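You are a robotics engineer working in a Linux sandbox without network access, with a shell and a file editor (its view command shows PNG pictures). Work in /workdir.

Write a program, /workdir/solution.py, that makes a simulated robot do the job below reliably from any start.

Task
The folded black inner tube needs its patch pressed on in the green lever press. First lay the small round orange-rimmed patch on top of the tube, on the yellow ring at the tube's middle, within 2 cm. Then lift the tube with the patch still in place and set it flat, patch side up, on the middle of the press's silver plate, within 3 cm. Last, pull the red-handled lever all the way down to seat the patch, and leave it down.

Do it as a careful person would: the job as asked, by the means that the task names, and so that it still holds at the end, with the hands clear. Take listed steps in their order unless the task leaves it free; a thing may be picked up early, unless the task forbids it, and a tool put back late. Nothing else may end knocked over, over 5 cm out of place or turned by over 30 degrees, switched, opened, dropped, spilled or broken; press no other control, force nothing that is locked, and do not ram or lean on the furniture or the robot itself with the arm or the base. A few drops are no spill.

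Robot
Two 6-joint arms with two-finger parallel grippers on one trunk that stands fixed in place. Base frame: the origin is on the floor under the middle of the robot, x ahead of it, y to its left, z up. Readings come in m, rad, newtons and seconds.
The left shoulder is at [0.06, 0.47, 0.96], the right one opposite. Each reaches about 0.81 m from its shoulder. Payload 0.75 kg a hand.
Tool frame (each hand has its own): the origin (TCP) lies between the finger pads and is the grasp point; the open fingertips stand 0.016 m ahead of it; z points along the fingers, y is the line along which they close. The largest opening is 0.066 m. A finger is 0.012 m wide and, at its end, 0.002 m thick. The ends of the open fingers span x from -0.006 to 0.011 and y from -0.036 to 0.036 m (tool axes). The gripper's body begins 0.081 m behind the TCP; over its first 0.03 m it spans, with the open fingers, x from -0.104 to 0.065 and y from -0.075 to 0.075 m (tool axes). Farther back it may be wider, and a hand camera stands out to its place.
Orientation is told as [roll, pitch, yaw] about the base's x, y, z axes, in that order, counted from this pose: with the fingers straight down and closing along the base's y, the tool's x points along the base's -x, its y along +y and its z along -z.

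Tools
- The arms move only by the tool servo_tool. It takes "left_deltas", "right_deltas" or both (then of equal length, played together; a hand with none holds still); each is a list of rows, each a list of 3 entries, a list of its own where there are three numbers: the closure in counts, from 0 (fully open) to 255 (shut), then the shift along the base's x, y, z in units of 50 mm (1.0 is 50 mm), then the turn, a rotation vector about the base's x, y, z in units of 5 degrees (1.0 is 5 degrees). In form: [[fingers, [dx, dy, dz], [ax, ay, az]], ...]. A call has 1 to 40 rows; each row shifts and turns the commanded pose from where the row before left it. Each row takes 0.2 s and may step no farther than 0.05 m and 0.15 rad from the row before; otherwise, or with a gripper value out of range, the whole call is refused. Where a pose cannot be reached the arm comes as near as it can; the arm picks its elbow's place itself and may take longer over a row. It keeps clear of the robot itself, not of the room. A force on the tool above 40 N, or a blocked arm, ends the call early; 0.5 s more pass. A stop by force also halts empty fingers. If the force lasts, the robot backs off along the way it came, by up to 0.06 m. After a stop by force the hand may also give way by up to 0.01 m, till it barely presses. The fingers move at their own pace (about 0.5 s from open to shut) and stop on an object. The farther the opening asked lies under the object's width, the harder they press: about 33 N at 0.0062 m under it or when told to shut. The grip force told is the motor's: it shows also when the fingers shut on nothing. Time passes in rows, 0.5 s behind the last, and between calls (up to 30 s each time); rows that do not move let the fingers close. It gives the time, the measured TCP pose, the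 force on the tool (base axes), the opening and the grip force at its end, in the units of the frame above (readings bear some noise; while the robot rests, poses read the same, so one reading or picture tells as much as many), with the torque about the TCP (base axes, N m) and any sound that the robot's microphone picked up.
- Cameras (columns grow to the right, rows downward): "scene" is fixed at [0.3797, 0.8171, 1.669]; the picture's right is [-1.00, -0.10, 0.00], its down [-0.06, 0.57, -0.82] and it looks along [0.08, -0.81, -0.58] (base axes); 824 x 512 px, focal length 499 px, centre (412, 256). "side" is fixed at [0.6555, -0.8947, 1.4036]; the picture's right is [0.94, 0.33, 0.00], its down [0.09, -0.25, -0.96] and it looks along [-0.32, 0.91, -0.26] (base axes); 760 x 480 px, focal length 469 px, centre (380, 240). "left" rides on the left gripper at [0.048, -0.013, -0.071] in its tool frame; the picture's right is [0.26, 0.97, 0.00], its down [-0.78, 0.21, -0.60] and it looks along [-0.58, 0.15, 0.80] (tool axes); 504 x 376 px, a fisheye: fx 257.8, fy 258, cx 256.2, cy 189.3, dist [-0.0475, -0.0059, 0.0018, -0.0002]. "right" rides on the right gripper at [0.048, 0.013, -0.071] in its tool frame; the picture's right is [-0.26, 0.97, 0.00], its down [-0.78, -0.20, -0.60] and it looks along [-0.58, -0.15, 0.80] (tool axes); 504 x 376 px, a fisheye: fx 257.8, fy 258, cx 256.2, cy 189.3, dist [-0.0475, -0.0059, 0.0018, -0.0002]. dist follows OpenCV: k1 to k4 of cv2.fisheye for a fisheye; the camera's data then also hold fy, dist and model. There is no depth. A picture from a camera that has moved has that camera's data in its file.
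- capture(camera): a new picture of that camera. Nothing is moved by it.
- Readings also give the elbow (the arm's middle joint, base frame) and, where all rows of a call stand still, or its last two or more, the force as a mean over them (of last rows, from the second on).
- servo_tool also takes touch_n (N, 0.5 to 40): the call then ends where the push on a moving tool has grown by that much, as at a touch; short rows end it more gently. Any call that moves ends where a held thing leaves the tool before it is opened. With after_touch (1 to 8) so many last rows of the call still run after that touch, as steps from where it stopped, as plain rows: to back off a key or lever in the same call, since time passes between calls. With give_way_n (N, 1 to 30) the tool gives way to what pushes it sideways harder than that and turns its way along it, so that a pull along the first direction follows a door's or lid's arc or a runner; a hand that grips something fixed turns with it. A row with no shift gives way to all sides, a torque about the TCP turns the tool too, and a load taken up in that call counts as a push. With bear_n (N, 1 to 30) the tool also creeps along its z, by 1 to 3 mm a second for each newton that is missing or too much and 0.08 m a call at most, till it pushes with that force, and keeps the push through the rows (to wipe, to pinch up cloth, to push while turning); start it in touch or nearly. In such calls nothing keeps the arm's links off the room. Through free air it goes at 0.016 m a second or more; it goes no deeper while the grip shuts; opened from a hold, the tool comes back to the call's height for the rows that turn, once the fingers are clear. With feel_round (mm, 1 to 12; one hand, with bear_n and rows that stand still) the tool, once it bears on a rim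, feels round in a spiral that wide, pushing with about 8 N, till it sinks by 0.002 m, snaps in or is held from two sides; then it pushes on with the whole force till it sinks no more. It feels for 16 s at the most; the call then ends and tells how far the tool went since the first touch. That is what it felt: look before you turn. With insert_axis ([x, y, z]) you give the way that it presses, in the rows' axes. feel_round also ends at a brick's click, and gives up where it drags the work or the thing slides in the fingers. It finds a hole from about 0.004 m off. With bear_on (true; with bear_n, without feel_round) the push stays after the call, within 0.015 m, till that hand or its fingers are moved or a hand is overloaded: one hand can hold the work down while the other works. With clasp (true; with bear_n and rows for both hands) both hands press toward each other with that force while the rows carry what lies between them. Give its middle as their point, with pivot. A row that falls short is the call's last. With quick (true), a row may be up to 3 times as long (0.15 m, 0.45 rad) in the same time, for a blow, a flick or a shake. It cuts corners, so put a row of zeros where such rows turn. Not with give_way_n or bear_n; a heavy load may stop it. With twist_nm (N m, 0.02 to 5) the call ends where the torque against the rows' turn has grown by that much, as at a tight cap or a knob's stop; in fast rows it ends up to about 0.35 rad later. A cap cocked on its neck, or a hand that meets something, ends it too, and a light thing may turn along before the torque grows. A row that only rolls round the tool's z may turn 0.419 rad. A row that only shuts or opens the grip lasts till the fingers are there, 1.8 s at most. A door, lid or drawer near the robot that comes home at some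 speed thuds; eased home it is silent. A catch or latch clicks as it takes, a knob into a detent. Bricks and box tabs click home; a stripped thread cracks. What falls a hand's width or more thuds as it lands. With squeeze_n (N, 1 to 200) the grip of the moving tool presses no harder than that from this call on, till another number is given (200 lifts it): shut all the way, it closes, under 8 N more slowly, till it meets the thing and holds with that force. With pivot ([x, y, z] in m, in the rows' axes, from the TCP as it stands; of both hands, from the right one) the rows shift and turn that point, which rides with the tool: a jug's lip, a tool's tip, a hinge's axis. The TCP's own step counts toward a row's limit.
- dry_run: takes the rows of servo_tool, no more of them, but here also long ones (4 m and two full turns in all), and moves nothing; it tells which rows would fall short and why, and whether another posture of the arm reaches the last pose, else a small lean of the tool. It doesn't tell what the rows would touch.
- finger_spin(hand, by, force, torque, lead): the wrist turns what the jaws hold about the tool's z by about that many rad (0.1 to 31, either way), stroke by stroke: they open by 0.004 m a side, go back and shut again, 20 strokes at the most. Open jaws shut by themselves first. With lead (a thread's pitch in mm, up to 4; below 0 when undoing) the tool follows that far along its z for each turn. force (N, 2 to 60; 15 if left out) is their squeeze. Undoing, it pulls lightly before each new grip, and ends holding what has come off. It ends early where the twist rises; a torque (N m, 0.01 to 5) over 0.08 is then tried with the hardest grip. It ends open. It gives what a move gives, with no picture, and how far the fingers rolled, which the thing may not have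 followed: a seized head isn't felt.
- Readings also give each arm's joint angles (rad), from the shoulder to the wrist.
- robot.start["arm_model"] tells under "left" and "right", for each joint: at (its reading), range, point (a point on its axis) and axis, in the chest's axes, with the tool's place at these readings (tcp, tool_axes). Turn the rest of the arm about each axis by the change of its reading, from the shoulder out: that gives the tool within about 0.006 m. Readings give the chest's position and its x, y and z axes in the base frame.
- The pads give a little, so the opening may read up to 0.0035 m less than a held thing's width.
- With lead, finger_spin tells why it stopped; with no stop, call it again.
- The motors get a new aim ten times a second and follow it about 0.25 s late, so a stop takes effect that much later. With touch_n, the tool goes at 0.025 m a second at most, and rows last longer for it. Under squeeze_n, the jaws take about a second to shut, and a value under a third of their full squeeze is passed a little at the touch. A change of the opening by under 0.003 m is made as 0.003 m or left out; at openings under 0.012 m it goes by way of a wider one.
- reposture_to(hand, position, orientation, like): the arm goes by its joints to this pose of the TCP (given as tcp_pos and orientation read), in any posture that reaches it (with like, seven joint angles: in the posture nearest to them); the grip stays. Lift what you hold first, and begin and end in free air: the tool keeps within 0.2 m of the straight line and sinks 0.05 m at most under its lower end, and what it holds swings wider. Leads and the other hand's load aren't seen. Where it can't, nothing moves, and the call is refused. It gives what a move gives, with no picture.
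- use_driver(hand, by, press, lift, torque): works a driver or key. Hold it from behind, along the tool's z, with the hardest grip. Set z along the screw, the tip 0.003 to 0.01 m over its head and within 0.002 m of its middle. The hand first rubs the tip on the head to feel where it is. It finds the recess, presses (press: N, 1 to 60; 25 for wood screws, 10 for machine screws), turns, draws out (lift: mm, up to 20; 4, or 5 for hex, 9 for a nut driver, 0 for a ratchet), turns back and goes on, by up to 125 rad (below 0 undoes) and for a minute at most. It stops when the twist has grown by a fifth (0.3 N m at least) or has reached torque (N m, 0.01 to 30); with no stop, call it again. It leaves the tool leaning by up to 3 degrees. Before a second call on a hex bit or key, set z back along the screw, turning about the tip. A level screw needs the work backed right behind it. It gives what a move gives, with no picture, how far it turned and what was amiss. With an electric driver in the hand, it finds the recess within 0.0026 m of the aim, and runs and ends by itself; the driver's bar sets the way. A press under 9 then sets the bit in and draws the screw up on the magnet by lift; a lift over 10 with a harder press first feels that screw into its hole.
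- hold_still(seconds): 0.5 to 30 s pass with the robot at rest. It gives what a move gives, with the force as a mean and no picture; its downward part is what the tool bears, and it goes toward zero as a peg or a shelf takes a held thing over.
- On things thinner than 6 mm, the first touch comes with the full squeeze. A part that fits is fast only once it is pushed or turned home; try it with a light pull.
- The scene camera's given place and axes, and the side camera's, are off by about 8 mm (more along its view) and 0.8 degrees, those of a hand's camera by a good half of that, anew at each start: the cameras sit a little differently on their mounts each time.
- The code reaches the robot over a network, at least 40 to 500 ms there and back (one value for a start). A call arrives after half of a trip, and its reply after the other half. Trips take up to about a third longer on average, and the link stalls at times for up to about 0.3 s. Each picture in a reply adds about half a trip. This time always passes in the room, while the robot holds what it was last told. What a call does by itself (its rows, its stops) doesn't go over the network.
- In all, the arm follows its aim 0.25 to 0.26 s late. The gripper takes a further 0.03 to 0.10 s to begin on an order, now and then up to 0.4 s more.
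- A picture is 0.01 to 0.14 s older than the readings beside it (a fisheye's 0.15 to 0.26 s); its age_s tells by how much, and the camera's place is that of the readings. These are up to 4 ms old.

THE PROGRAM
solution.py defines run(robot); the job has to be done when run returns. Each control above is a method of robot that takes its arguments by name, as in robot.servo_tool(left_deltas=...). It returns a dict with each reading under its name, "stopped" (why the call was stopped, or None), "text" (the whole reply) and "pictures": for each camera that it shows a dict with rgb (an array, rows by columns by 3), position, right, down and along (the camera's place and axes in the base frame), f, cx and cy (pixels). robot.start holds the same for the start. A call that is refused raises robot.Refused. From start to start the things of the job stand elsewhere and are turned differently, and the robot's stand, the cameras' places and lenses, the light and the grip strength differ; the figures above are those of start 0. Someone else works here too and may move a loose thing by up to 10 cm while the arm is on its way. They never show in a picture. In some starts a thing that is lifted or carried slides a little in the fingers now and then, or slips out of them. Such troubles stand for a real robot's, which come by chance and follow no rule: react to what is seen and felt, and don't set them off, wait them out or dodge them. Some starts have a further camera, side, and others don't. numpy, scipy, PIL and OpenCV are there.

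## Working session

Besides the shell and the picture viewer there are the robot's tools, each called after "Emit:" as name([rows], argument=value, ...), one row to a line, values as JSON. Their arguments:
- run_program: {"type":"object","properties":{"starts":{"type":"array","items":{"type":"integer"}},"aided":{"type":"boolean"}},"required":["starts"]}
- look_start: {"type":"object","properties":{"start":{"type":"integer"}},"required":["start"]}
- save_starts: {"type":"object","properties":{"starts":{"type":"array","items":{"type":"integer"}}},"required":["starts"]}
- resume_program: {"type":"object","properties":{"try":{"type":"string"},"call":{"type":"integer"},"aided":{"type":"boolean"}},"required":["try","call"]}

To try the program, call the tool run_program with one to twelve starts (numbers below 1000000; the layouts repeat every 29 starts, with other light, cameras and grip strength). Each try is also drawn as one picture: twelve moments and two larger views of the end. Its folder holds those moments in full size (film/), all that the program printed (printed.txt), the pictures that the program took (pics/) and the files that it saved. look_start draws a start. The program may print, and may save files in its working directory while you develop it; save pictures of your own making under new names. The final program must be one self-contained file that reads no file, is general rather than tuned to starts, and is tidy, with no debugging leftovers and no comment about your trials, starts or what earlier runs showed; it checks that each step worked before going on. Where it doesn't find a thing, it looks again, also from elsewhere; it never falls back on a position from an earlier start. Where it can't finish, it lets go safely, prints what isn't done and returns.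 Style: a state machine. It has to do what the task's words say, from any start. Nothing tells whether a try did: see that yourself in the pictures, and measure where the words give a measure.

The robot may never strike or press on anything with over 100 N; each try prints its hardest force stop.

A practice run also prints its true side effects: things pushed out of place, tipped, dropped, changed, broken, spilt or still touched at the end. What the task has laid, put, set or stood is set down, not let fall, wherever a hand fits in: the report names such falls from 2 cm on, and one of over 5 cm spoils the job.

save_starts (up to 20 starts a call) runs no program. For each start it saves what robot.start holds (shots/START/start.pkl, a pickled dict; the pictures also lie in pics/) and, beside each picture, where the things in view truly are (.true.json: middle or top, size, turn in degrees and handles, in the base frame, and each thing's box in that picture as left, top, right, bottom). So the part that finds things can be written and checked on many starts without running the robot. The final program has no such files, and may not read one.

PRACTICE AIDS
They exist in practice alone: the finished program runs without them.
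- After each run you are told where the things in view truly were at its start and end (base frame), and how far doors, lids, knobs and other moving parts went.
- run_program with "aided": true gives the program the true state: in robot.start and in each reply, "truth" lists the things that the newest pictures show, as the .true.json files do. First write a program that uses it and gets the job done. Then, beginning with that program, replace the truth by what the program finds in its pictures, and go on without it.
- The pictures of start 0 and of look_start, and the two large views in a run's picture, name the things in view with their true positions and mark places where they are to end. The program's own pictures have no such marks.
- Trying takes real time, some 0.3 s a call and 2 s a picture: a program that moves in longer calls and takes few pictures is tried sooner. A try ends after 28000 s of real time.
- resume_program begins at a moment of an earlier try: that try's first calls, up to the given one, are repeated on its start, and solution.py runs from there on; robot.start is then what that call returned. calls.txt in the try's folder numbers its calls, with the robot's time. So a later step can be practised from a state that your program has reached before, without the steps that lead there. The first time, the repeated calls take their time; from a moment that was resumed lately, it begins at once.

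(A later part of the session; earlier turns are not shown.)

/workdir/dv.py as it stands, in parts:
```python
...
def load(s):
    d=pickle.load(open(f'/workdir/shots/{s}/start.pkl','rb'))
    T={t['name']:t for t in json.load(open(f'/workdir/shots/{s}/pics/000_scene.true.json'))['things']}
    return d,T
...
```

View /workdir/view/z.png

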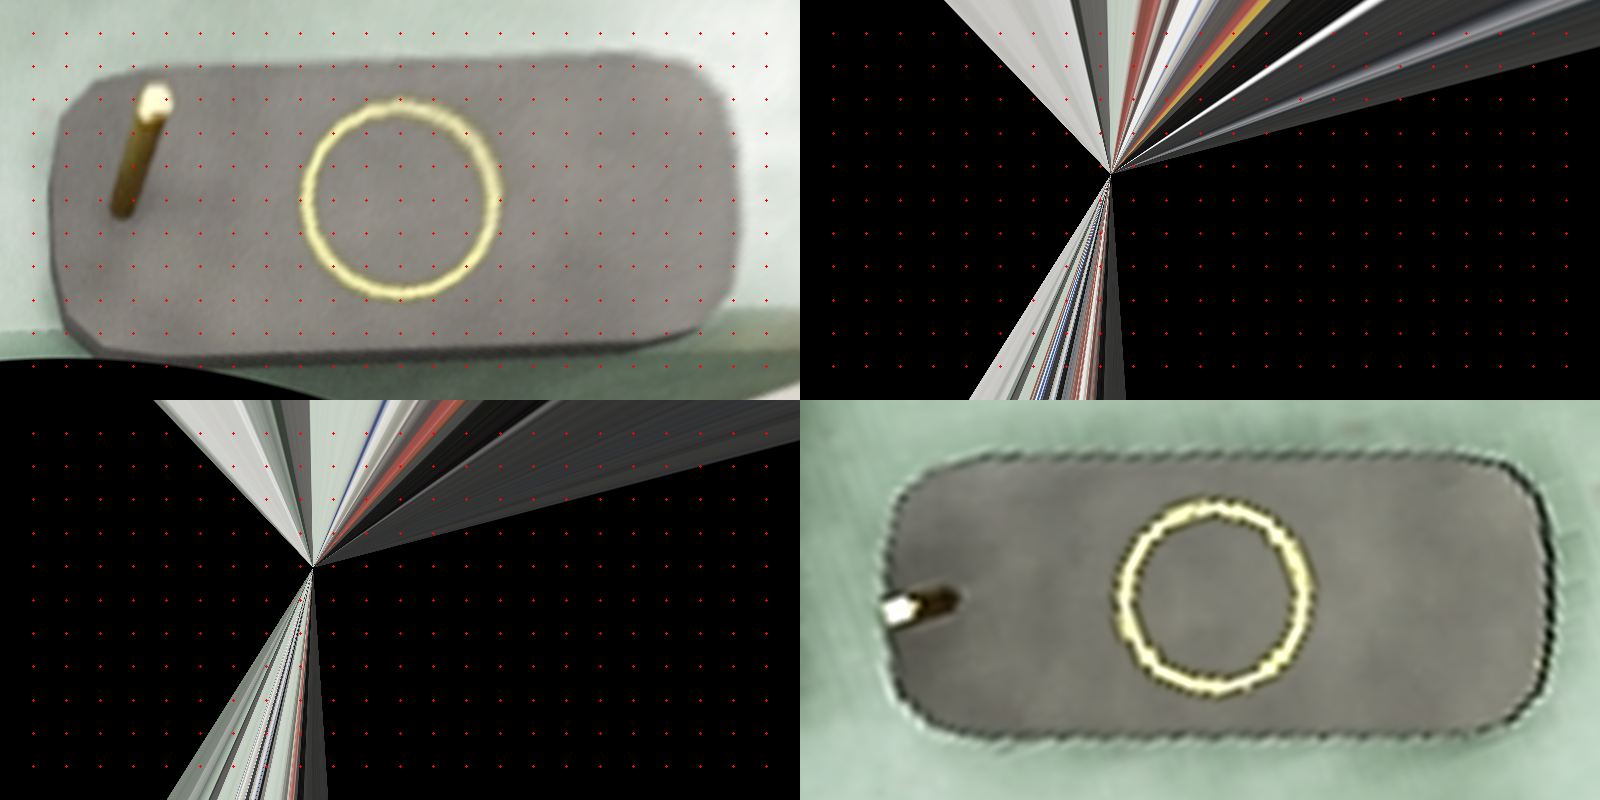

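```bash
mkdir -p /workdir/src; cd /workdir; cat > src/10_head.py <<'E'
"""Lay a patch on an inner tube, set the tube in the lever press and pull the lever down.

The fixed cameras tell roughly where things are. Every grasp and every placing is then steered by the
hand's own camera, which is first calibrated against the fingertips that it sees.
"""
from dataclasses import dataclass
from functools import cached_property

import cv2
import numpy as np
from scipy.spatial.transform import Rotation

# ---------------------------------------------------------------- sizes of the things (m, rad)

BENCH_Z = 0.88
BENCH_X, BENCH_Y = (-0.14, 0.26), (-0.42, 0.18)      # in the press's frame: origin on the plate's middle
PLATE_HALF, PLATE_RISE = 0.09, 0.02
HINGE = np.array([0.21, 0.0, 0.12])
HANDLE_UP = np.array([0.01, 0.0, 0.39])
HANDLE_RADIUS, HANDLE_HALF = 0.016, 0.05
LEVER_TRAVEL = np.radians(40)

PATCH_RADIUS, PATCH_RIM_TOP = 0.0217, 0.0016
PATCH_CORE, PATCH_TOP = 0.0147, 0.0024

TUBE_QUARTER = np.array([[0.100, 0.0], [0.097, 0.026], [0.085, 0.0365], [0.062, 0.0420], [0.0, 0.0425]])
TUBE_THICK, RING_RADIUS = 0.010, 0.027
VALVE = np.array([0.08, 0.0, 0.0])                   # in the tube's frame: origin on the ring's middle
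VALVE_RADIUS, VALVE_HEIGHT = 0.0038, 0.025

TIP = np.array([0.0097, 0.0, 0.016])                 # tool frame: between the fingertips' lower corners
FULL_OPENING = 0.066

UP = np.array([0.0, 0.0, 1.0])


# ---------------------------------------------------------------- geometry

def unit(v):
    return v / np.maximum(np.linalg.norm(v, axis=-1, keepdims=True), 1e-12)


def turn(rotvec):
    return Rotation.from_rotvec(rotvec).as_matrix()


def rotvec(rot):
    return Rotation.from_matrix(rot).as_rotvec()


def heading(angle):
    return np.array([np.cos(angle), np.sin(angle), 0.0])


def bearing(v):
    return np.arctan2(v[1], v[0])


def wrap(angle):
    return (angle + np.pi) % (2 * np.pi) - np.pi


def flat(v):
    """Length of a vector's level part."""
    return float(np.hypot(v[0], v[1]))


@dataclass
class Pose:
    pos: np.ndarray
    rot: np.ndarray

    @staticmethod
    def level(pos, yaw=0.0):
        return Pose(np.array(pos, float), turn(yaw * UP))

    @property
    def yaw(self):
        return bearing(self.rot[:, 0])

    @property
    def normal(self):
        return self.rot[:, 2]

    @property
    def tilt(self):
        return float(np.arccos(np.clip(self.rot[2, 2], -1, 1)))

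    def at(self, local):
        return self.pos + np.asarray(local, float) @ self.rot.T

    def local(self, points):
        return (np.asarray(points, float) - self.pos) @ self.rot

    def moved(self, step):
        """Shifted by step[:3] and turned about its own origin by step[3:], both in the base's axes."""
        return Pose(self.pos + step[:3], turn(step[3:]) @ self.rot)

    def shifted(self, local, yaw=0.0):
        return Pose(self.at(local), self.rot @ turn(yaw * UP))

    def __matmul__(self, other):
        return Pose(self.at(other.pos), self.rot @ other.rot)

    def inverse(self):
        return Pose(-self.pos @ self.rot, self.rot.T)


E
cat > src/20_view.py <<'E'
# ---------------------------------------------------------------- pictures and pose fitting

class View:
    """A picture with its camera. `mount` corrects the camera's place; `blind` marks useless pixels."""

    def __init__(self, picture, mount=None):
        self.picture = picture
        self.rgb = np.asarray(picture["rgb"], np.float32)
        axes = np.array([picture["right"], picture["down"], picture["along"]], float).T
        self.camera = Pose(np.array(picture["position"], float), Rotation.from_matrix(axes).as_matrix())
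        if mount is not None:
            self.camera = self.camera @ mount
        self.fisheye = picture.get("model") == "fisheye"
        self.blind = np.zeros(self.rgb.shape[:2], np.float32)
        if self.fisheye:
            rows, cols = np.indices(self.blind.shape)
            self.blind[np.hypot(cols - picture["cx"], rows - picture["cy"]) > 0.93 * picture["f"]] = 1

    def project(self, points):
        p, q = self.picture, self.camera.local(points)
        if self.fisheye:
            r = np.maximum(np.hypot(q[..., 0], q[..., 1]), 1e-9)
            angle = np.minimum(np.arctan2(r, q[..., 2]), 1.7)
            k = p["dist"]
            scale = angle * np.polyval([k[3], k[2], k[1], k[0], 1.0], angle ** 2) / r
        else:
            scale = 1 / np.maximum(q[..., 2], 1e-3)
        return np.stack([p["cx"] + p["f"] * scale * q[..., 0], p["cy"] + p.get("fy", p["f"]) * scale * q[..., 1]], -1)

    def pixels_per_metre(self, point):
        return self.picture["f"] / np.linalg.norm(point - self.camera.pos)

    def hide(self, points, margin=4):
        """Mark what lies behind the hull of these points."""
        hull = cv2.convexHull(np.clip(self.project(points), -2000, 2000).astype(np.int32))
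        cv2.fillConvexPoly(self.blind, hull, 1.0)
        cv2.polylines(self.blind, [hull], True, 1.0, 2 * margin)

    @staticmethod
    def sample(image, uv, outside=0.0):
        grid = np.clip(uv, -3000, 3000).astype(np.float32).reshape(len(uv), -1, 2)
        values = cv2.remap(image, grid[..., 0], grid[..., 1], cv2.INTER_LINEAR, borderValue=outside)
        return values.reshape(uv.shape[:-1])

    def sees(self, uv):
        return self.sample(self.blind, uv, 1.0) < 0.1

    @cached_property
    def shades(self):
        """Pictures in which one colour each stands out, scaled so that a clear edge is worth about 1."""
        r, g, b = cv2.GaussianBlur(self.rgb, (0, 0), 0.6).transpose(2, 0, 1)
        total = r + g + b + 45
        return {
            "light": np.sqrt(total / 3) / 3,
            "orange": (r - g) / 55,
            "yellow": (g - b - np.abs(r - g)) / 45,
            "brass": 5 * (r - b) / total,
            "red": 4 * (r - np.maximum(g, b)) / total,
            "green": 25 * (2 * g - r - b) / total,
        }

    def plan(self, shade, plane, reach, cell):
        """One shade as seen from above a plane: the cells' places in that plane, values and validity."""
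        steps = np.arange(-reach, reach + cell / 2, cell)
        x, y = np.meshgrid(steps, steps, indexing="ij")
        places = np.stack([x, y, np.zeros_like(x)], -1)
        uv = self.project(plane.at(places))
        return places, self.sample(self.shades[shade], uv), self.sees(uv).astype(np.float32)


@dataclass
class Edge:
    """Points of an outline in a thing's frame. `kind` tells how the shade behaves across it:
    "high" or "low" inside, "any" for a step either way, or "line" for a thin bright line."""
    name: str
    points: np.ndarray
    along: np.ndarray
    outward: np.ndarray
    shade: str
    kind: str
    weight: float = 1.0


def circle(name, radius, z, shade, kind, count=48, weight=1.0):
    angles = np.linspace(0, 2 * np.pi, count, endpoint=False)
    outward = np.stack([np.cos(angles), np.sin(angles), np.zeros(count)], -1)
    return Edge(name, radius * outward + z * UP, np.cross(UP, outward), outward, shade, kind, weight)


def segment(name, a, b, outward, shade, kind, count, weight=1.0):
    a, b = np.asarray(a, float), np.asarray(b, float)
    points = a + ((np.arange(count) + 0.5) / count)[:, None] * (b - a)
    return Edge(name, points, np.tile(unit(b - a), (count, 1)), np.tile(outward, (count, 1)), shade, kind, weight)


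def polygon(name, corners, shade, kind, spacing, weight=1.0):
    """The sides of a level polygon whose corners run anticlockwise."""
    corners = np.c_[corners, np.zeros(len(corners))]
    sides = [segment(name, a, b, np.cross(unit(b - a), UP), shade, kind, max(1, round(flat(b - a) / spacing)))
             for a, b in zip(corners, np.roll(corners, -1, 0))]
    return Edge(name, *(np.vstack([getattr(s, part) for s in sides]) for part in ("points", "along", "outward")),
                shade, kind, weight)


def with_wall(edge, eye, depth):
    """The silhouette of a slab: its lower edge wherever the side wall faces the eye."""
    facing = np.sum((eye - edge.points) * edge.outward, -1) > 0
    edge.points = edge.points - depth * facing[:, None] * UP
    return edge


def cylinder_sides(name, a, b, radius, eye, shade, count, weight=1.0):
    side = unit(np.cross(b - a, eye - a))
    return [segment(name, a + s * radius * side, b + s * radius * side, s * side, shade, "high", count, weight)
            for s in (-1, 1)]


def trace(view, pose, edge, reach):
    """Seek an edge across its expected place: pixels, normals, offsets, and which were visible and found."""
    uv = view.project(pose.at(edge.points))
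    along = unit(view.project(pose.at(edge.points + 1e-4 * edge.along)) - uv)
    normal = np.stack([-along[:, 1], along[:, 0]], -1)
    normal *= np.sign(np.sum(normal * (view.project(pose.at(edge.points + 1e-4 * edge.outward)) - uv), -1))[:, None]
    gap = 4
    if edge.kind == "line":
        gap = int(np.clip(0.006 * view.pixels_per_metre(pose.pos), 4, 14))
    steps = 0.5 * np.arange(-int(2 * reach) - gap, int(2 * reach) + gap + 1)
    probe = uv[:, None] + steps[:, None] * normal[:, None]
    profile = np.mean([view.sample(view.shades[edge.shade], probe + s * along[:, None]) for s in (-1, 0, 1)], 0)
    profile = cv2.GaussianBlur(profile, (0, 0), gap / 4, sigmaY=0.01)
    before, here, after = profile[:, :-2 * gap], profile[:, gap:-gap], profile[:, 2 * gap:]
    response = {"high": before - after, "low": after - before, "any": np.abs(after - before),
                "line": here - (before + after) / 2}[edge.kind]
    clear = view.sees(probe)
    clear = clear[:, :-2 * gap] & clear[:, 2 * gap:]
    steps = steps[gap:-gap]
    liking = response * clear * (1 - 0.4 * (steps / reach) ** 2)
    rows, best = np.arange(len(uv)), np.clip(liking.argmax(1), 1, len(steps) - 2)
    left, peak, right = (response[rows, best + i] for i in (-1, 0, 1))
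    offset = steps[best] + 0.5 * np.clip(0.5 * (right - left) / np.maximum(2 * peak - left - right, 1e-6), -1, 1)
    visible = clear[:, len(steps) // 2]
    return uv, normal, offset, visible, visible & clear[rows, best] & (peak > 0.18)


@dataclass
class Fit:
    pose: Pose
    shown: dict       # share of each named outline that is in view
    found: dict       # share of each named outline that lies on an edge in the picture

    def share(self, name):
        """How much of the part in view agrees with the picture."""
        return self.found[name] / max(self.shown[name], 0.15)


def fit_pose(view, start, model, slack, reaches):
    """Move a model's outlines onto the picture's edges. `slack` is the likely error of the start's six values."""
    pose = start
    prior = np.diag(1 / np.square(slack))
    for reach in reaches:
        edges = model(pose.local(view.camera.pos))
        traces = [trace(view, pose, edge, reach) for edge in edges]
        uv, normal, offset, _, found = (np.concatenate(part) for part in zip(*traces))
        points = np.vstack([edge.points for edge in edges])
        weights = found * np.concatenate([np.full(len(edge.points), edge.weight) for edge in edges])
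        target = np.sum(uv * normal, -1) + offset

        def miss(trial):
            return target - np.sum(view.project(trial.at(points)) * normal, -1)

        for scale in (reach, reach / 2, reach / 4, reach / 4):
            error = miss(pose)
            slope = np.stack([(error - miss(pose.moved(1e-5 * axis))) / 1e-5 for axis in np.eye(6)], -1)
            trust = weights / (1 + (error / scale) ** 2) ** 2 / max(1.0, reach / 3) ** 2
            back = np.r_[start.pos - pose.pos, rotvec(start.rot @ pose.rot.T)]
            pose = pose.moved(np.linalg.solve(slope.T @ (trust[:, None] * slope) + prior,
                                              slope.T @ (trust * error) + prior @ back))
    close = max(1.2, 0.001 * view.pixels_per_metre(pose.pos))
    shown, agreed = {}, {}
    for edge in model(pose.local(view.camera.pos)):
        _, _, offset, visible, found = trace(view, pose, edge, 2 * close + 1)
        shown.setdefault(edge.name, []).extend(visible)
        agreed.setdefault(edge.name, []).extend(found & (np.abs(offset) < close))
    return Fit(pose, {k: np.mean(v) for k, v in shown.items()}, {k: np.mean(v) for k, v in agreed.items()})


def band_mean(values, valid, cell, inner, outer):
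    """Round each cell of a plan, the mean over a ring-shaped band, and the share of it that is valid."""
    n = int(np.ceil(outer / cell))
    distance = cell * np.hypot(*np.meshgrid(np.arange(-n, n + 1), np.arange(-n, n + 1)))
    kernel = ((distance >= inner) & (distance <= outer)).astype(np.float32)
    kernel /= kernel.sum()
    share = cv2.filter2D(valid, -1, kernel, borderType=cv2.BORDER_CONSTANT)
    return cv2.filter2D(values * valid, -1, kernel, borderType=cv2.BORDER_CONSTANT) / np.maximum(share, 0.35), share


def ring_places(view, shade, plane, reach, inner, outer, count):
    """The places in a plane that look most like a ring of this shade and about this size."""
    cell = 0.002
    places, values, valid = view.plan(shade, plane, reach + 1.6 * outer, cell)
    values = np.clip(values, -0.3, 1.0)
    score = np.zeros_like(values)
    for k in (0.8, 1.0, 1.25):
        ring, share = band_mean(values, valid, cell, k * inner, k * outer)
        core, _ = band_mean(values, valid, cell, 0, 0.75 * k * inner)
        around, _ = band_mean(values, valid, cell, 1.2 * k * outer, 1.5 * k * outer)
        score = np.maximum(score, (ring - np.maximum(core, around)) * (share > 0.3))
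    peaks = np.argwhere((score >= cv2.dilate(score, np.ones((15, 15)))) & (score > 0.04))
    return [places[i, j] for i, j in sorted(peaks, key=lambda ij: -score[ij[0], ij[1]])[:count]]


E
cat > src/30_things.py <<'E'
# ---------------------------------------------------------------- finding the things

def patch_model(eye):
    rim = with_wall(circle("rim", PATCH_RADIUS, PATCH_RIM_TOP, "orange", "high"), eye, PATCH_RIM_TOP)
    return [rim, circle("core", PATCH_CORE, PATCH_TOP, "orange", "low", 32)]


def tube_model(eye):
    half = np.vstack([TUBE_QUARTER[:-1], TUBE_QUARTER[:0:-1] * [-1, 1]])
    outline = with_wall(polygon("outline", np.vstack([half, -half]), "light", "low", 0.007, 0.5), eye, TUBE_THICK)
    stem = cylinder_sides("valve", VALVE + 0.003 * UP, VALVE + 0.8 * VALVE_HEIGHT * UP, VALVE_RADIUS, eye, "brass", 8)
    return [outline, circle("ring", RING_RADIUS, 0.0, "yellow", "line"), *stem]


def plate_model(eye):
    corners = PLATE_HALF * np.array([[1, 1], [-1, 1], [-1, -1], [1, -1]])
    return [polygon("top", corners, "light", "any", 0.009),
            with_wall(polygon("outline", corners, "green", "low", 0.009, 0.5), eye, PLATE_RISE)]


def lever_turn(angle):
    return turn([0.0, -angle, 0.0])


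def handle_at(angle):
    """The handle's middle and its direction away from the hinge, in the press's frame."""
    arm = lever_turn(angle) @ (HANDLE_UP - HINGE)
    return HINGE + arm, unit(arm)


def handle_model(eye):
    """The red handle: origin in its middle, z away from the hinge."""
    edges = cylinder_sides("sides", -0.9 * HANDLE_HALF * UP, 0.9 * HANDLE_HALF * UP, HANDLE_RADIUS, eye, "red", 14)
    for end in (-1, 1):
        rim = circle("ends", HANDLE_RADIUS, end * HANDLE_HALF, "red", "high", 24)
        near_side = rim.outward @ unit(eye * [1, 1, 0])
        keep = near_side < -0.5 if end * eye[2] > HANDLE_HALF else near_side > 0.5
        edges.append(Edge("ends", rim.points[keep], rim.along[keep], np.tile(end * UP, (keep.sum(), 1)), "red", "high"))
    return edges


def finger_model(opening):
    """The outlines of both fingertips, in the tool's frame."""
    edges = []
    for side in (-1, 1):
        y = side * opening / 2
        lower, upper = TIP + [0, y, 0], np.array([-0.0004, y, TIP[2]])
        edges += [segment("tips", lower, upper, UP, "light", "low", 10),
                  segment("backs", lower, [0.0115, y + side * 0.009, 0.002], [1, side, 0], "light", "low", 14, 0.5),
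                  segment("fronts", upper, [-0.008, y + side * 0.0025, 0.002], [-1, -side, 0], "light", "low", 14, 0.3)]
    return lambda eye: edges


def finger_hulls(opening):
    """Corners that enclose each finger, in the tool's frame."""
    corners = np.array([[0.0097, 0, 0.016], [-0.0004, 0, 0.016], [0.0115, 0.009, 0.002], [-0.008, 0, 0.002],
                        [0.016, 0.030, -0.028], [0.018, 0.045, -0.04], [-0.026, 0, -0.03], [-0.04, 0, -0.06],
                        [-0.04, 0.04, -0.06], [0.016, 0.04, -0.06]])
    return [(corners + [0, opening / 2, 0]) * [1, side, 1] for side in (-1, 1)]


def fingertip_offset(view, tool, opening):
    """Where the fingers are seen, as a pose near `tool`; None if they do not stand out."""
    model = finger_model(opening)
    edges = model(None)
    points, outward = (np.vstack([getattr(edge, part) for edge in edges]) for part in ("points", "outward"))
    steps = np.arange(-0.012, 0.0121, 0.0015)
    shifts = np.stack(np.meshgrid(steps, steps, steps[::2]), -1).reshape(-1, 1, 3)
    inside, outside = (view.sample(view.shades["light"], view.project(tool.at(points + shifts + d * unit(outward))))
                       for d in (-0.0012, 0.0012))
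    start = tool.shifted(shifts[np.clip(outside - inside, -1, 0.8).mean(1).argmax(), 0])
    fit = fit_pose(view, start, model, [0.01] * 3 + [0.002] * 3, (6, 4, 3, 3))
    return fit.pose if min(fit.found["tips"], fit.found["backs"]) > 0.75 else None


def slack_for(view, tilt=0.06):
    """How far a level thing may seem to be off: a fixed camera is true, a hand's camera leans with the arm."""
    if view.fisheye:
        return [0.03, 0.03, 0.02, tilt, tilt, 0.3]
    return [0.03, 0.03, 0.0005, 0.005, 0.005, 0.3]


def reaches_for(view, pose, error):
    first = np.clip(error * view.pixels_per_metre(pose.pos), 3, 24)
    return [max(first * share, 2.5) for share in (1, 0.8, 0.5, 0.3, 0.15, 0.1)]


def find_patch(view, guess, reach, tilt=0.06):
    """The pose of the patch's underside near `guess`, or None."""
    best, best_score = None, 0.0
    for place in ring_places(view, "orange", guess, reach, PATCH_CORE, PATCH_RADIUS, 3):
        start = guess.shifted(place)
        fit = fit_pose(view, start, patch_model, slack_for(view, tilt)[:5] + [1e-4], reaches_for(view, start, 0.006))
        score = fit.found["rim"] + fit.found["core"]
        if (min(fit.share("rim"), fit.share("core")) > 0.6 and score > max(best_score, 0.9)
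                and abs(guess.local(fit.pose.pos)[2]) < 0.04):
            best, best_score = fit.pose, score
    return best


def tube_yaw(view, middle):
    """The way from a ring at `middle` to the valve, judged by the dark outline and the brass stem."""
    outline = tube_model(UP)[0]
    yaws = np.linspace(0, np.pi, 36, endpoint=False)
    contrast = []
    for yaw in yaws:
        pose = middle.shifted([0, 0, 0], yaw)
        inner, outer = (view.project(pose.at(outline.points + d * outline.outward)) for d in (-0.012, 0.014))
        step = view.sample(view.shades["light"], outer) - view.sample(view.shades["light"], inner)
        contrast.append(np.mean(np.clip(step, -0.5, 0.8) * view.sees(inner) * view.sees(outer)))
    return yaws[np.argmax(contrast)]


def find_tube(view, guess, reach, tilt=0.06):
    """The pose of the tube's top near `guess`, with x toward the valve, or None."""
    starts = [guess]
    for place in ring_places(view, "yellow", guess, reach, RING_RADIUS - 0.004, RING_RADIUS + 0.004, 3):
        yaw = tube_yaw(view, guess.shifted(place))
        starts += [guess.shifted(place, yaw), guess.shifted(place, yaw + np.pi)]
    best, best_score = None, 0.0
    for start in starts:
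        fit = fit_pose(view, start, tube_model, slack_for(view, tilt), reaches_for(view, start, 0.012))
        score = fit.found["outline"] + fit.found["ring"] + 0.3 * fit.found["valve"]
        score += 0.05 * np.cos(fit.pose.yaw - guess.yaw)
        if (fit.share("outline") > 0.5 and fit.share("ring") > 0.45 and score > max(best_score, 0.75)
                and abs(guess.local(fit.pose.pos)[2]) < 0.04):
            best, best_score = fit.pose, score
    return best


def find_plate(view, guess, reach, swing):
    """The pose of the plate's top within `reach` and `swing` of `guess`, or None."""
    steps = np.arange(-reach, reach + 0.001, 0.008)
    shifts = np.stack(np.meshgrid(steps, steps, [0.0]), -1).reshape(-1, 1, 3)
    scored = []
    for yaw in np.arange(-swing, swing + 0.01, 0.1):
        pose = guess.shifted([0, 0, 0], yaw)
        score = 0.0
        for edge in plate_model(pose.local(view.camera.pos)):
            inner, outer = (view.project(pose.at(edge.points + shifts + d * edge.outward)) for d in (-0.007, 0.007))
            step = view.sample(view.shades[edge.shade], outer) - view.sample(view.shades[edge.shade], inner)
            step = np.abs(step) if edge.kind == "any" else step
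            score = score + np.mean(np.clip(step, -0.3, 0.6) * view.sees(inner) * view.sees(outer), 1)
        scored.append((score.max(), pose.shifted(shifts[score.argmax(), 0])))
    best, best_score = None, 0.0
    for _, start in sorted(scored, key=lambda entry: -entry[0])[:2]:
        fit = fit_pose(view, start, plate_model, slack_for(view), reaches_for(view, start, 0.012))
        score = fit.found["top"] + fit.found["outline"]
        if fit.share("top") + fit.share("outline") > 1.0 and score > max(best_score, 0.6):
            best, best_score = fit.pose, score
    return best


def handle_pose(press, angle):
    middle, direction = handle_at(angle)
    return press @ Pose(middle, np.c_[np.cross([0, 1, 0], direction), [0, 1, 0], direction])


def handle_places(view, plane, reach, count):
    """The places in a plane behind which a red thing of about the handle's size shows."""
    cell = 0.004
    places, values, valid = view.plan("red", plane, reach + 0.1, cell)
    values = np.clip(values, 0, 1)
    core, share = band_mean(values, valid, cell, 0, 0.03)
    around, _ = band_mean(values, valid, cell, 0.07, 0.1)
    score = (core - 2 * around) * (share > 0.5)
    peaks = np.argwhere((score >= cv2.dilate(score, np.ones((25, 25)))) & (score > 0.15))
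    return [places[i, j] for i, j in sorted(peaks, key=lambda ij: -score[ij[0], ij[1]])[:count]]


def find_handle(view, guess, reach):
    """The pose of the red handle near `guess`, or None."""
    sight = unit(guess.pos - view.camera.pos)
    across = unit(np.cross(guess.normal, sight))
    facing = Pose(guess.pos, np.c_[across, np.cross(sight, across), sight])
    for place in handle_places(view, facing, reach, 3):
        start = Pose(facing.at(place), guess.rot)
        fit = fit_pose(view, start, handle_model, [0.02] * 3 + [0.03] * 3, reaches_for(view, start, 0.02))
        if fit.found["sides"] > 0.6 and fit.found["ends"] > 0.3:
            return fit.pose
    return None


def find_press(view):
    """The press's frame from a fixed camera: a raised red handle with the plate beneath it. None if not seen."""
    plane = Pose.level([0.55, 0.1, BENCH_Z + PLATE_RISE + HANDLE_UP[2]])
    for place in handle_places(view, plane, 0.45, 5):
        plate = find_plate(view, Pose.level(plane.at(place) - HANDLE_UP), 0.04, 0.6)
        if plate is not None and find_handle(view, handle_pose(plate, 0.0), 0.03) is not None:
            return plate
    return None


E
cat > lib.py <<'E'
import glob as _g
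exec(compile(''.join(open(f).read() for f in sorted(_g.glob('/workdir/src/*.py'))),'/workdir/_all.py','exec'))
open('/workdir/_all.py','w').write(''.join(open(f).read() for f in sorted(_g.glob('/workdir/src/*.py'))))
E
cat > t_scene.py <<'E'
from lib import *
from dv import load
import sys,time,glob
S=[int(a) for a in sys.argv[1:]] or sorted(int(p.split('/')[1]) for p in glob.glob('shots/*'))
for cam in('scene','side'):
  miss={'press':[],'tube':[],'patch':[]}; E={'press':[],'tube':[],'patch':[]}; t0=time.time()
  for s in S:
    d,T=load(s)
    if cam not in d['pictures']: continue
    v=View(d['pictures'][cam]); PL=np.array(T['vulcaniser plate']['top'])
    pr=find_press(v)
    ref=pr or Pose.level(PL)
    tu=find_tube(v,ref.shifted([.06,-.25,-.01],np.pi/2),.25); pa=find_patch(v,ref.shifted([.06,-.25,-.02]),.25)
    for k,p,t,y in(('press',pr,PL,0),('tube',tu,T['folded inner tube']['centre'],np.pi/2),('patch',pa,T['tube patch']['centre'],None)):
        if p is None: miss[k].append(s); continue
        e=p.pos[:2]-np.array(t)[:2]; rel=e-(pr.pos[:2]-PL[:2]) if pr else e*0; dy=0 if y is None else np.degrees(wrap(p.yaw-y)); E[k].append([flat(e)*1e3,flat(rel)*1e3,abs(dy)])
        if flat(rel)>.015 or flat(e)>.045 or abs(dy)>5: print('  BAD',cam,s,k,np.round(e*1e3),np.round(rel*1e3),round(dy))
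  print(cam,'miss',miss,'time',round((time.time()-t0)/len(S),2))
  for k in E: print('  ',k,'median',np.round(np.median(E[k],0),1),'max',np.round(np.max(E[k],0),1))
E
python3 t_scene.py
```

```text
scene miss {'press': [0, 2, 4, 5, 6, 10, 14, 15, 16, 18, 23, 25, 29, 32, 33, 35, 36, 37, 38, 39], 'tube': [2, 6, 32], 'patch': [0, 1, 2, 4, 6, 11, 12, 21, 23, 24, 31, 32, 33, 35]} time 0.49
   press median [18.1  0.   0.7] max [36.8  0.   1.9]
   tube median [15.6  1.   0.3] max [32.8  8.9  1.5]
   patch median [12.2  1.4  0. ] max [22.1 10.4  0. ]
  BAD side 18 press [-15.  53.] [0. 0.] 1
  BAD side 18 tube [-12.  -1.] [  3. -54.] 0
  BAD side 30 tube [ 19. -15.] [  1. -47.] 0
  BAD side 34 tube [  8. -13.] [19.  1.] 0
side miss {'press': [1, 2, 3, 4, 5, 6, 7, 8, 9, 11, 12, 13, 14, 15, 16, 17, 20, 21, 22, 24, 25, 26, 27, 28, 31, 32, 33, 35, 36, 37, 38, 39], 'tube': [10, 14, 15, 27, 39], 'patch': [0, 1, 2, 3, 4, 5, 8, 9, 10, 11, 12, 13, 14, 15, 17, 18, 19, 20, 21, 23, 25, 27, 29, 30, 32, 33, 34, 35, 36, 37, 39]} time 0.62
   press median [19.5  0.   0.7] max [54.8  0.   1.6]
   tube median [12.3  0.   0.2] max [29.7 53.7  1.3]
   patch median [12.3  0.   0. ] max [25.1  0.   0. ]
```

```bash
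cd /workdir; cat > dbg.py <<'E'
from lib import *
def overlay(v,items,centre=None,half=70,size=380,label=''):
    """items: (pose, model)"""
    c=v.project(items[0][0].pos) if centre is None else centre
    k=size/(2*half); M=np.array([[k,0,-(c[0]-half)*k],[0,k,-(c[1]-half)*k]])
    im=cv2.warpAffine(np.asarray(v.picture['rgb']),M,(size,size),flags=cv2.INTER_CUBIC)
    for pose,model in items:
        if pose is None: continue
        for e in model(pose.local(v.camera.pos)):
            uv,n,off,vis,f=trace(v,pose,e,3.4)
            for p,nn,o,vv,ff in zip(uv,n,off,vis,f):
                q=(p-c+half)*k
                cv2.circle(im,(int(q[0]),int(q[1])),1,(0,255,0) if ff and abs(o)<1.2 else (255,0,255) if vv else (0,0,255),-1)
    if v.fisheye: im=im[::-1,::-1].copy()
    cv2.putText(im,label,(3,14),0,.5,(0,255,255),1); return im
def show(L,cols=4):
    L=list(L)
    while len(L)%cols: L.append(np.zeros_like(L[0]))
    cv2.imwrite('/workdir/view/z.png',np.vstack([np.hstack(L[i:i+cols]) for i in range(0,len(L),cols)])[...,::-1])
def fs(f): return ' '.join('%s %.2f/%.2f'%(k,f.found[k],f.shown[k]) for k in f.found)
E
cat > d1.py <<'E'
from dbg import *
from dv import load
L=[]
for s in (0,4,5,14):
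    d,T=load(s); v=View(d['pictures']['scene']); PL=np.array(T['vulcaniser plate']['top'])
    plane = Pose.level([0.55, 0.1, 1.29]); print(s,[np.round(plane.at(p)-HANDLE_UP-PL,3) for p in handle_places(v,plane,.45,5)])
    pl=find_plate(v,Pose.level(PL),.04,.6); print(' plate',pl and np.round(pl.pos-PL,3)); pl=pl or Pose.level(PL)
    f=fit_pose(v,pl,plate_model,slack_for(v),(6,4,3,3)); print('  ',fs(f)); L.append(overlay(v,[(f.pose,plate_model)],half=80))
    g=handle_pose(pl,0); f=fit_pose(v,g,handle_model,[.02]*3+[.03]*3,(12,8,6,4,3,3)); print('  ',fs(f),np.round(f.pose.pos-g.pos,3)); L.append(overlay(v,[(f.pose,handle_model)],half=50))
for s in (0,1,4,12):
    d,T=load(s); v=View(d['pictures']['scene']); g=Pose.level(np.array(T['tube patch']['centre'])-[0,0,.001])
    pl=ring_places(v,'orange',g,.05,PATCH_CORE,PATCH_RADIUS,3); print(s,pl); g=g.shifted(pl[0]) if pl else g
    f=fit_pose(v,g,patch_model,slack_for(v)[:5]+[1e-4],reaches_for(v,g,.006)); print('  ',fs(f)); L.append(overlay(v,[(f.pose,patch_model)],half=16))
show(L)
E
python3 d1.py
```

```text
0 [array([0.008, 0.004, 0.   ]), array([-0.328, -0.58 ,  0.   ]), array([ 0.352, -0.036,  0.   ])]
 plate [ 0.009  0.014 -0.   ]
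   top 0.95/1.00 outline 0.66/1.00
   sides 0.50/1.00 ends 0.94/1.00 [ 0.008 -0.027 -0.019]
4 [array([-0.006,  0.018,  0.   ])]
 plate [-0.     0.019 -0.   ]
   top 0.45/1.00 outline 0.78/1.00
   sides 0.54/1.00 ends 0.94/1.00 [-0.001  0.01  -0.008]
5 [array([0.   , 0.008, 0.   ])]
 plate [-0.004  0.003 -0.   ]
   top 0.97/1.00 outline 0.50/1.00
   sides 0.54/1.00 ends 0.94/1.00 [ 0.     0.007 -0.001]
14 [array([ 0.014, -0.006,  0.   ])]
 plate [ 0.018 -0.01  -0.   ]
   top 0.86/1.00 outline 0.50/1.00
   sides 0.50/1.00 ends 0.88/1.00 [-0.004  0.011 -0.005]
0 [array([0.01328, 0.01328, 0.     ]), array([0.00728, 0.04528, 0.     ]), array([0.02728, 0.03928, 0.     ])]
   rim 0.71/1.00 core 0.50/1.00
1 [array([-0.01472, -0.02672,  0.     ]), array([0.08128, 0.04328, 0.     ]), array([-0.02272, -0.05272,  0.     ])]
   rim 1.00/1.00 core 0.50/1.00
4 [array([-0.00072,  0.02328,  0.     ]), array([-0.07072,  0.07128,  0.     ]), array([-0.06872, -0.00072,  0.     ])]
   rim 1.00/1.00 core 0.47/1.00
12 [array([0.00528, 0.00328, 0.     ]), array([-0.01072, -0.02072,  0.     ]), array([ 0.02728, -0.01472,  0.     ])]
   rim 1.00/1.00 core 0.59/1.00
```

View /workdir/view/z.png

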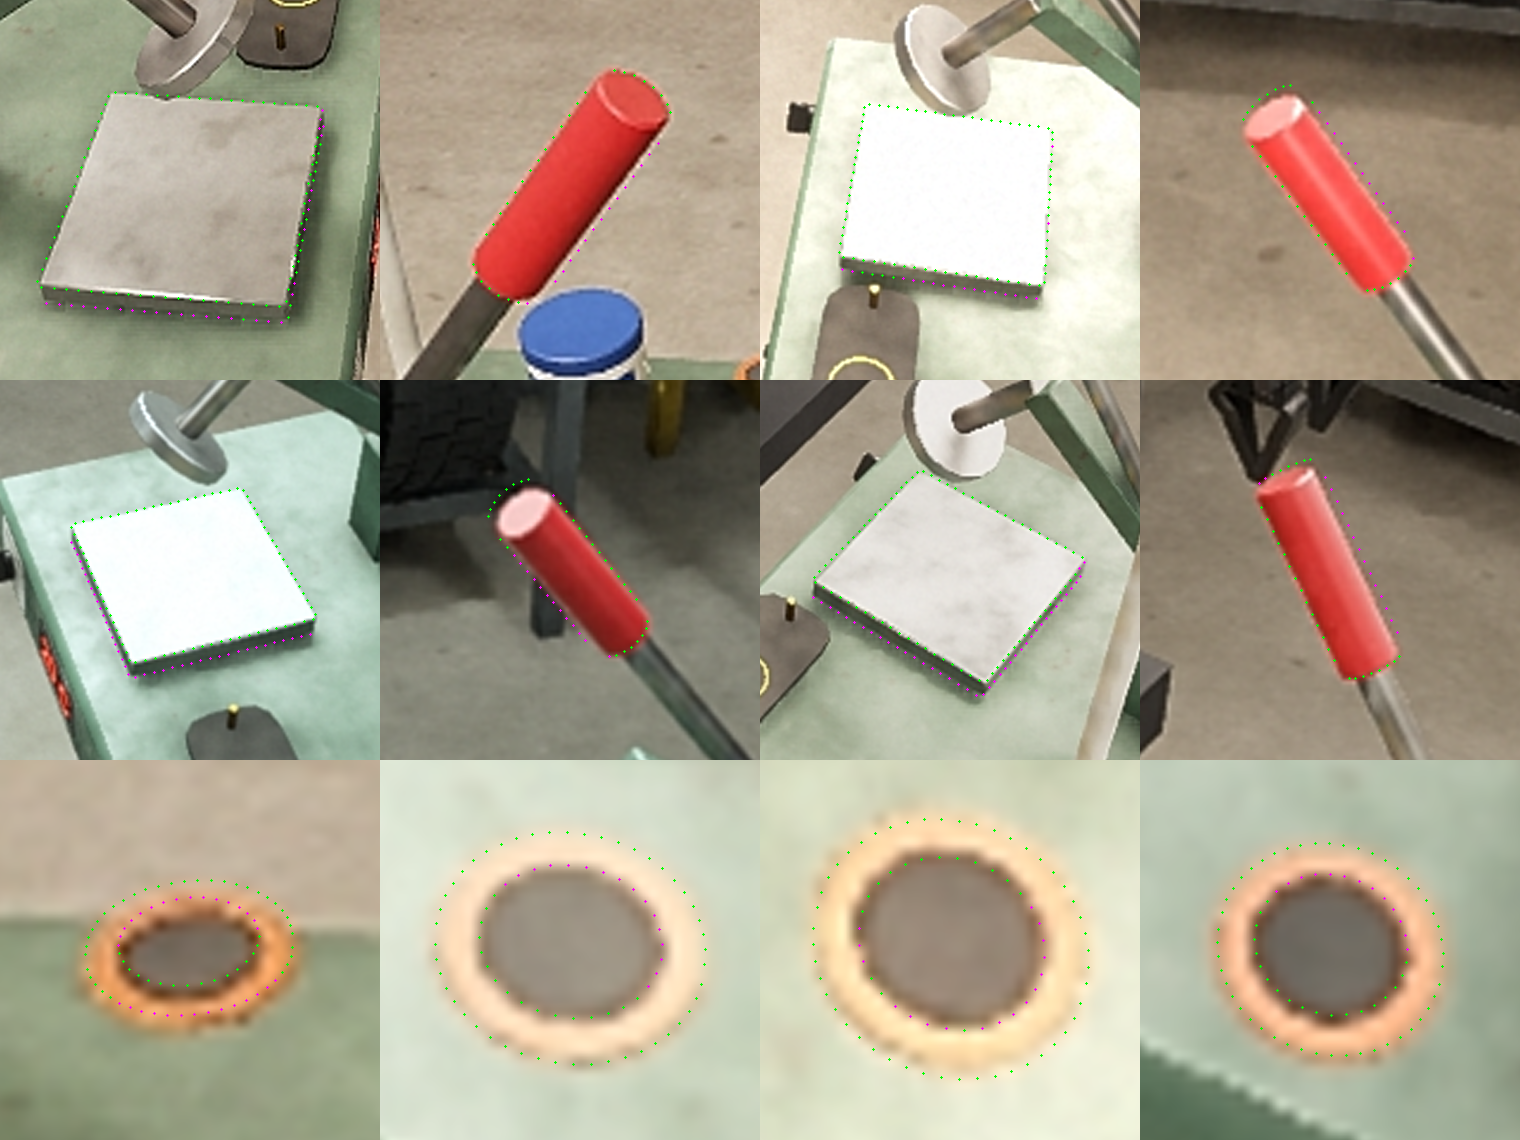

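```bash
cd /workdir; python3 - <<'E'
import re
s=open('src/30_things.py').read()
s=s.replace('circle("core", PATCH_CORE, PATCH_TOP, "orange", "low", 32)','circle("core", PATCH_CORE, PATCH_TOP, "light", "low", 32)')
s=s.replace('''    return [polygon("top", corners, "light", "any", 0.009),
            with_wall(polygon("outline", corners, "green", "low", 0.009, 0.5), eye, PLATE_RISE)]''','''    return [polygon("bright", corners, "light", "any", 0.009), polygon("grey", corners, "green", "low", 0.009, 0.4)]''')
s=s.replace('fit.found["top"] + fit.found["outline"]','fit.found["bright"] + fit.found["grey"]').replace('fit.share("top") + fit.share("outline")','fit.share("bright") + fit.share("grey")')
open('src/30_things.py','w').write(s)
s=open('src/20_view.py').read()
s=s.replace("close = max(1.2, 0.001","close = max(1.6, 0.001")
open('src/20_view.py','w').write(s)
s=open('src/10_head.py').read()
s=s.replace("HANDLE_RADIUS, HANDLE_HALF = 0.016, 0.05","HANDLE_RADIUS, HANDLE_HALF = 0.014, 0.05")
open('src/10_head.py','w').write(s)
E
cat >> dbg.py <<'E'
import pickle
R0=np.diag([-1.,1.,-1.])
def toolpose(r,h): return Pose(np.array(r[h+'_tcp_pos']),Rotation.from_euler('xyz',r[h+'_orientation']).as_matrix()@R0)
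def mount_of(pic,tool,w):
    v=View(pic); seen=fingertip_offset(v,tool,w)
    return None if seen is None else v.camera.inverse()@tool@seen.inverse()@v.camera
def handview(pic,tool,w,mount):
    v=View(pic,mount)
    for hull in finger_hulls(w): v.hide(tool.at(hull))
    return v
def resid(v,pose,model,reach=4):
    out={}
    for e in model(pose.local(v.camera.pos)):
        uv,n,off,vis,f=trace(v,pose,e,reach); out.setdefault(e.name,[]).extend(off[f])
    return {k:np.array(a) for k,a in out.items()}
E
cat > d2.py <<'E'
from dbg import *
from dv import load
import lib
for h in('left','right'):
    M=[];bad=[]
    for s in range(40):
        d,T=load(s); tool=toolpose(d,h); seen=fingertip_offset(View(d['pictures'][h]),tool,d[h+'_gripper_width'])
        if seen is None: bad.append(s)
        else: M.append(tool.local(seen.pos)*1e3)
    print(h,bad,np.round(np.mean(M,0),1),np.round(np.std(M,0),1),np.round(np.abs(M).max(0),1))
O=[]
for run,h,tags in(('003_start4','right',('c1','c2','c4')),('004_start13','left',('c1','c2','c3','c4','c7'))):
  L=pickle.load(open(f'runs/{run}/log.pkl','rb'))
  for tag,r,c in L:
    if h+'_tcp_pos' in r: last=r
    if tag not in tags: continue
    pic=r['pictures'][h]; tool=toolpose(last,h); w=last[h+'_gripper_width']; seen=fingertip_offset(View(pic),tool,w)
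    print(tag,'fingers',seen and (np.round(tool.local(seen.pos)*1e3,1),np.round(np.degrees(rotvec(tool.rot.T@seen.rot)),2)))
    if tag=='c2' or tag=='c1': mount=mount_of(pic,tool,w)
    v=handview(pic,tool,w,mount); T={t['name']:t for t in r['truth']}
    if h=='right': g=Pose.level(np.array(T['tube patch']['centre'])-[0,0,.001]); p=find_patch(v,g,.1); m=patch_model
    elif tag=='c7': g=handle_pose(Pose.level(T['vulcaniser plate']['top']),0); p=find_handle(v,g,.05); m=handle_model
    else: g=Pose.level(T['folded inner tube']['centre'][:2]+[.89],np.pi/2); p=find_tube(v,g,.1); m=tube_model
    if p is None: print('  none'); p=g
    print('   ',np.round((p.pos-g.pos)*1e3,1),np.round(np.degrees(rotvec(p.rot@g.rot.T)),1),{k:(round(a.mean(),2),round(a.std(),2)) for k,a in resid(v,p,m).items() if len(a)})
    it=[(p,m),(tool,finger_model(w))]
    if tag=='c1' and h=='left':
        g=Pose.level(T['vulcaniser plate']['top']); q=find_plate(v,g,.04,.1); it.append((q,plate_model)); print('    plate',q and (np.round((q.pos-g.pos)*1e3,1),np.round(np.degrees(rotvec(q.rot)),1)))
    if tag in('c1','c4'): v.picture=dict(pic,rgb=(pic['rgb']*(1-.4*v.blind[...,None])+[0,0,90]*v.blind[...,None]).astype(np.uint8))
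    O.append(overlay(v,it,centre=np.array([252,188]) if tag in('c1','c4') else None,half=252 if tag in('c1','c4') else 130,size=400))
show(O)
E
python3 d2.py; python3 t_scene.py
```

```text
left [0, 6, 8, 9, 13, 15, 18, 20, 21, 28, 29, 30, 35, 38] [-0.2 -0.4  0.9] [4.  3.6 4.5] [ 7.8 11.5 11.6]
right [] [-0.1 -0.2 -1. ] [4.2 3.5 4.4] [10.6  8.5  9.4]
c1 fingers None
    [-9.4  1.7  8. ] [ 0.8  0.3 -0. ] {'rim': (np.float64(-0.07), np.float64(0.11)), 'core': (np.float64(0.86), np.float64(0.48))}
c2 fingers (array([ 4. ,  4.2, -9.1]), array([ 0.01, -0.01, -0.02]))
  none
    [0. 0. 0.] [0. 0. 0.] {'rim': (np.float64(0.06), np.float64(2.78)), 'core': (np.float64(1.41), np.float64(2.14))}
c4 fingers (array([ 5. ,  3.6, -9. ]), array([ 0.  , -0.  , -0.01]))
    [-2.2 -1.4 -2.8] [ 0.8  1.  -0. ] {'rim': (np.float64(-0.13), np.float64(0.25)), 'core': (np.float64(1.72), np.float64(1.4))}
c1 fingers (array([ 1.5, -3.4,  1.2]), array([-0.02, -0.  ,  0.05]))
    [  8.8  12.6 -14.1] [2. 2. 1.] {'outline': (np.float64(0.13), np.float64(0.87)), 'ring': (np.float64(-0.01), np.float64(0.15)), 'valve': (np.float64(-0.64), np.float64(0.25))}
    plate (array([-1.1, 16.6, -5.4]), array([2.1, 1.2, 2.6]))
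c2 fingers (array([ 1.5, -3.6,  1.3]), array([-0.02, -0.  ,  0.05]))
    [  9.8   9.  -11.7] [2.3 1.6 0.6] {'outline': (np.float64(-0.1), np.float64(1.54)), 'ring': (np.float64(-0.03), np.float64(0.14)), 'valve': (np.float64(-0.48), np.float64(0.18))}
c3 fingers (array([ 1.3, -3. ,  1.5]), array([-0.03, -0.  ,  0.06]))
    [ 10.9   7.4 -10.6] [2.5 1.9 0.6] {'outline': (np.float64(-0.45), np.float64(2.12)), 'ring': (np.float64(-0.12), np.float64(0.35)), 'valve': (np.float64(-0.38), np.float64(0.18))}
c4 fingers None
    [ 19.2   5.6 -14.3] [2.6 0.1 5. ] {'outline': (np.float64(0.29), np.float64(1.37)), 'ring': (np.float64(-0.28), np.float64(0.59)), 'valve': (np.float64(-0.74), np.float64(0.75))}
c7 fingers (array([-0.1, -3. ,  1.1]), array([-0.02,  0.  ,  0.03]))
    [ 28.2  10.3 -15.8] [ 0.3 -0.7  0.2] {'sides': (np.float64(0.35), np.float64(0.8)), 'ends': (np.float64(-0.03), np.float64(1.17))}
scene miss {'press': [1, 17, 28, 30], 'tube': [2, 6], 'patch': [35, 39]} time 0.51
   press median [14.5  0.   0.4] max [28.7  0.   1.2]
   tube median [15.4  2.1  0.4] max [32.5 10.5  1.4]
   patch median [14.   3.8  0. ] max [29.8 13.8  0. ]
  BAD side 1 tube [ 12. -14.] [-1. 26.] 0
  BAD side 8 tube [ 2. 26.] [-2. 38.] 0
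  BAD side 8 patch [ 2. 25.] [-2. 37.] 0
  BAD side 9 tube [ 4. 10.] [-2. 35.] 0
  BAD side 15 press [60.  2.] [0. 0.] -1
  BAD side 15 patch [11. -0.] [-49.  -3.] 0
  BAD side 18 press [-15.  55.] [0. 0.] 1
  BAD side 18 tube [-12.  -2.] [  3. -56.] 0
  BAD side 18 patch [-9.  3.] [  6. -52.] 0
  BAD side 33 tube [2. 3.] [ 1. 35.] 0
  BAD side 33 patch [3. 4.] [ 2. 36.] 0
side miss {'press': [0, 2, 3, 4, 5, 6, 7, 12, 13, 14, 16, 17, 20, 22, 23, 24, 25, 26, 28, 29, 31, 32, 36, 37, 38, 39], 'tube': [10, 14, 15, 39], 'patch': [1, 9, 10, 14, 30, 39]} time 0.62
   press median [23.8  0.   0.6] max [60.2  0.   1.6]
   tube median [12.8  0.   0.2] max [42.1 56.4  1.3]
   patch median [10.8  0.   0. ] max [39.2 51.9  0. ]
```

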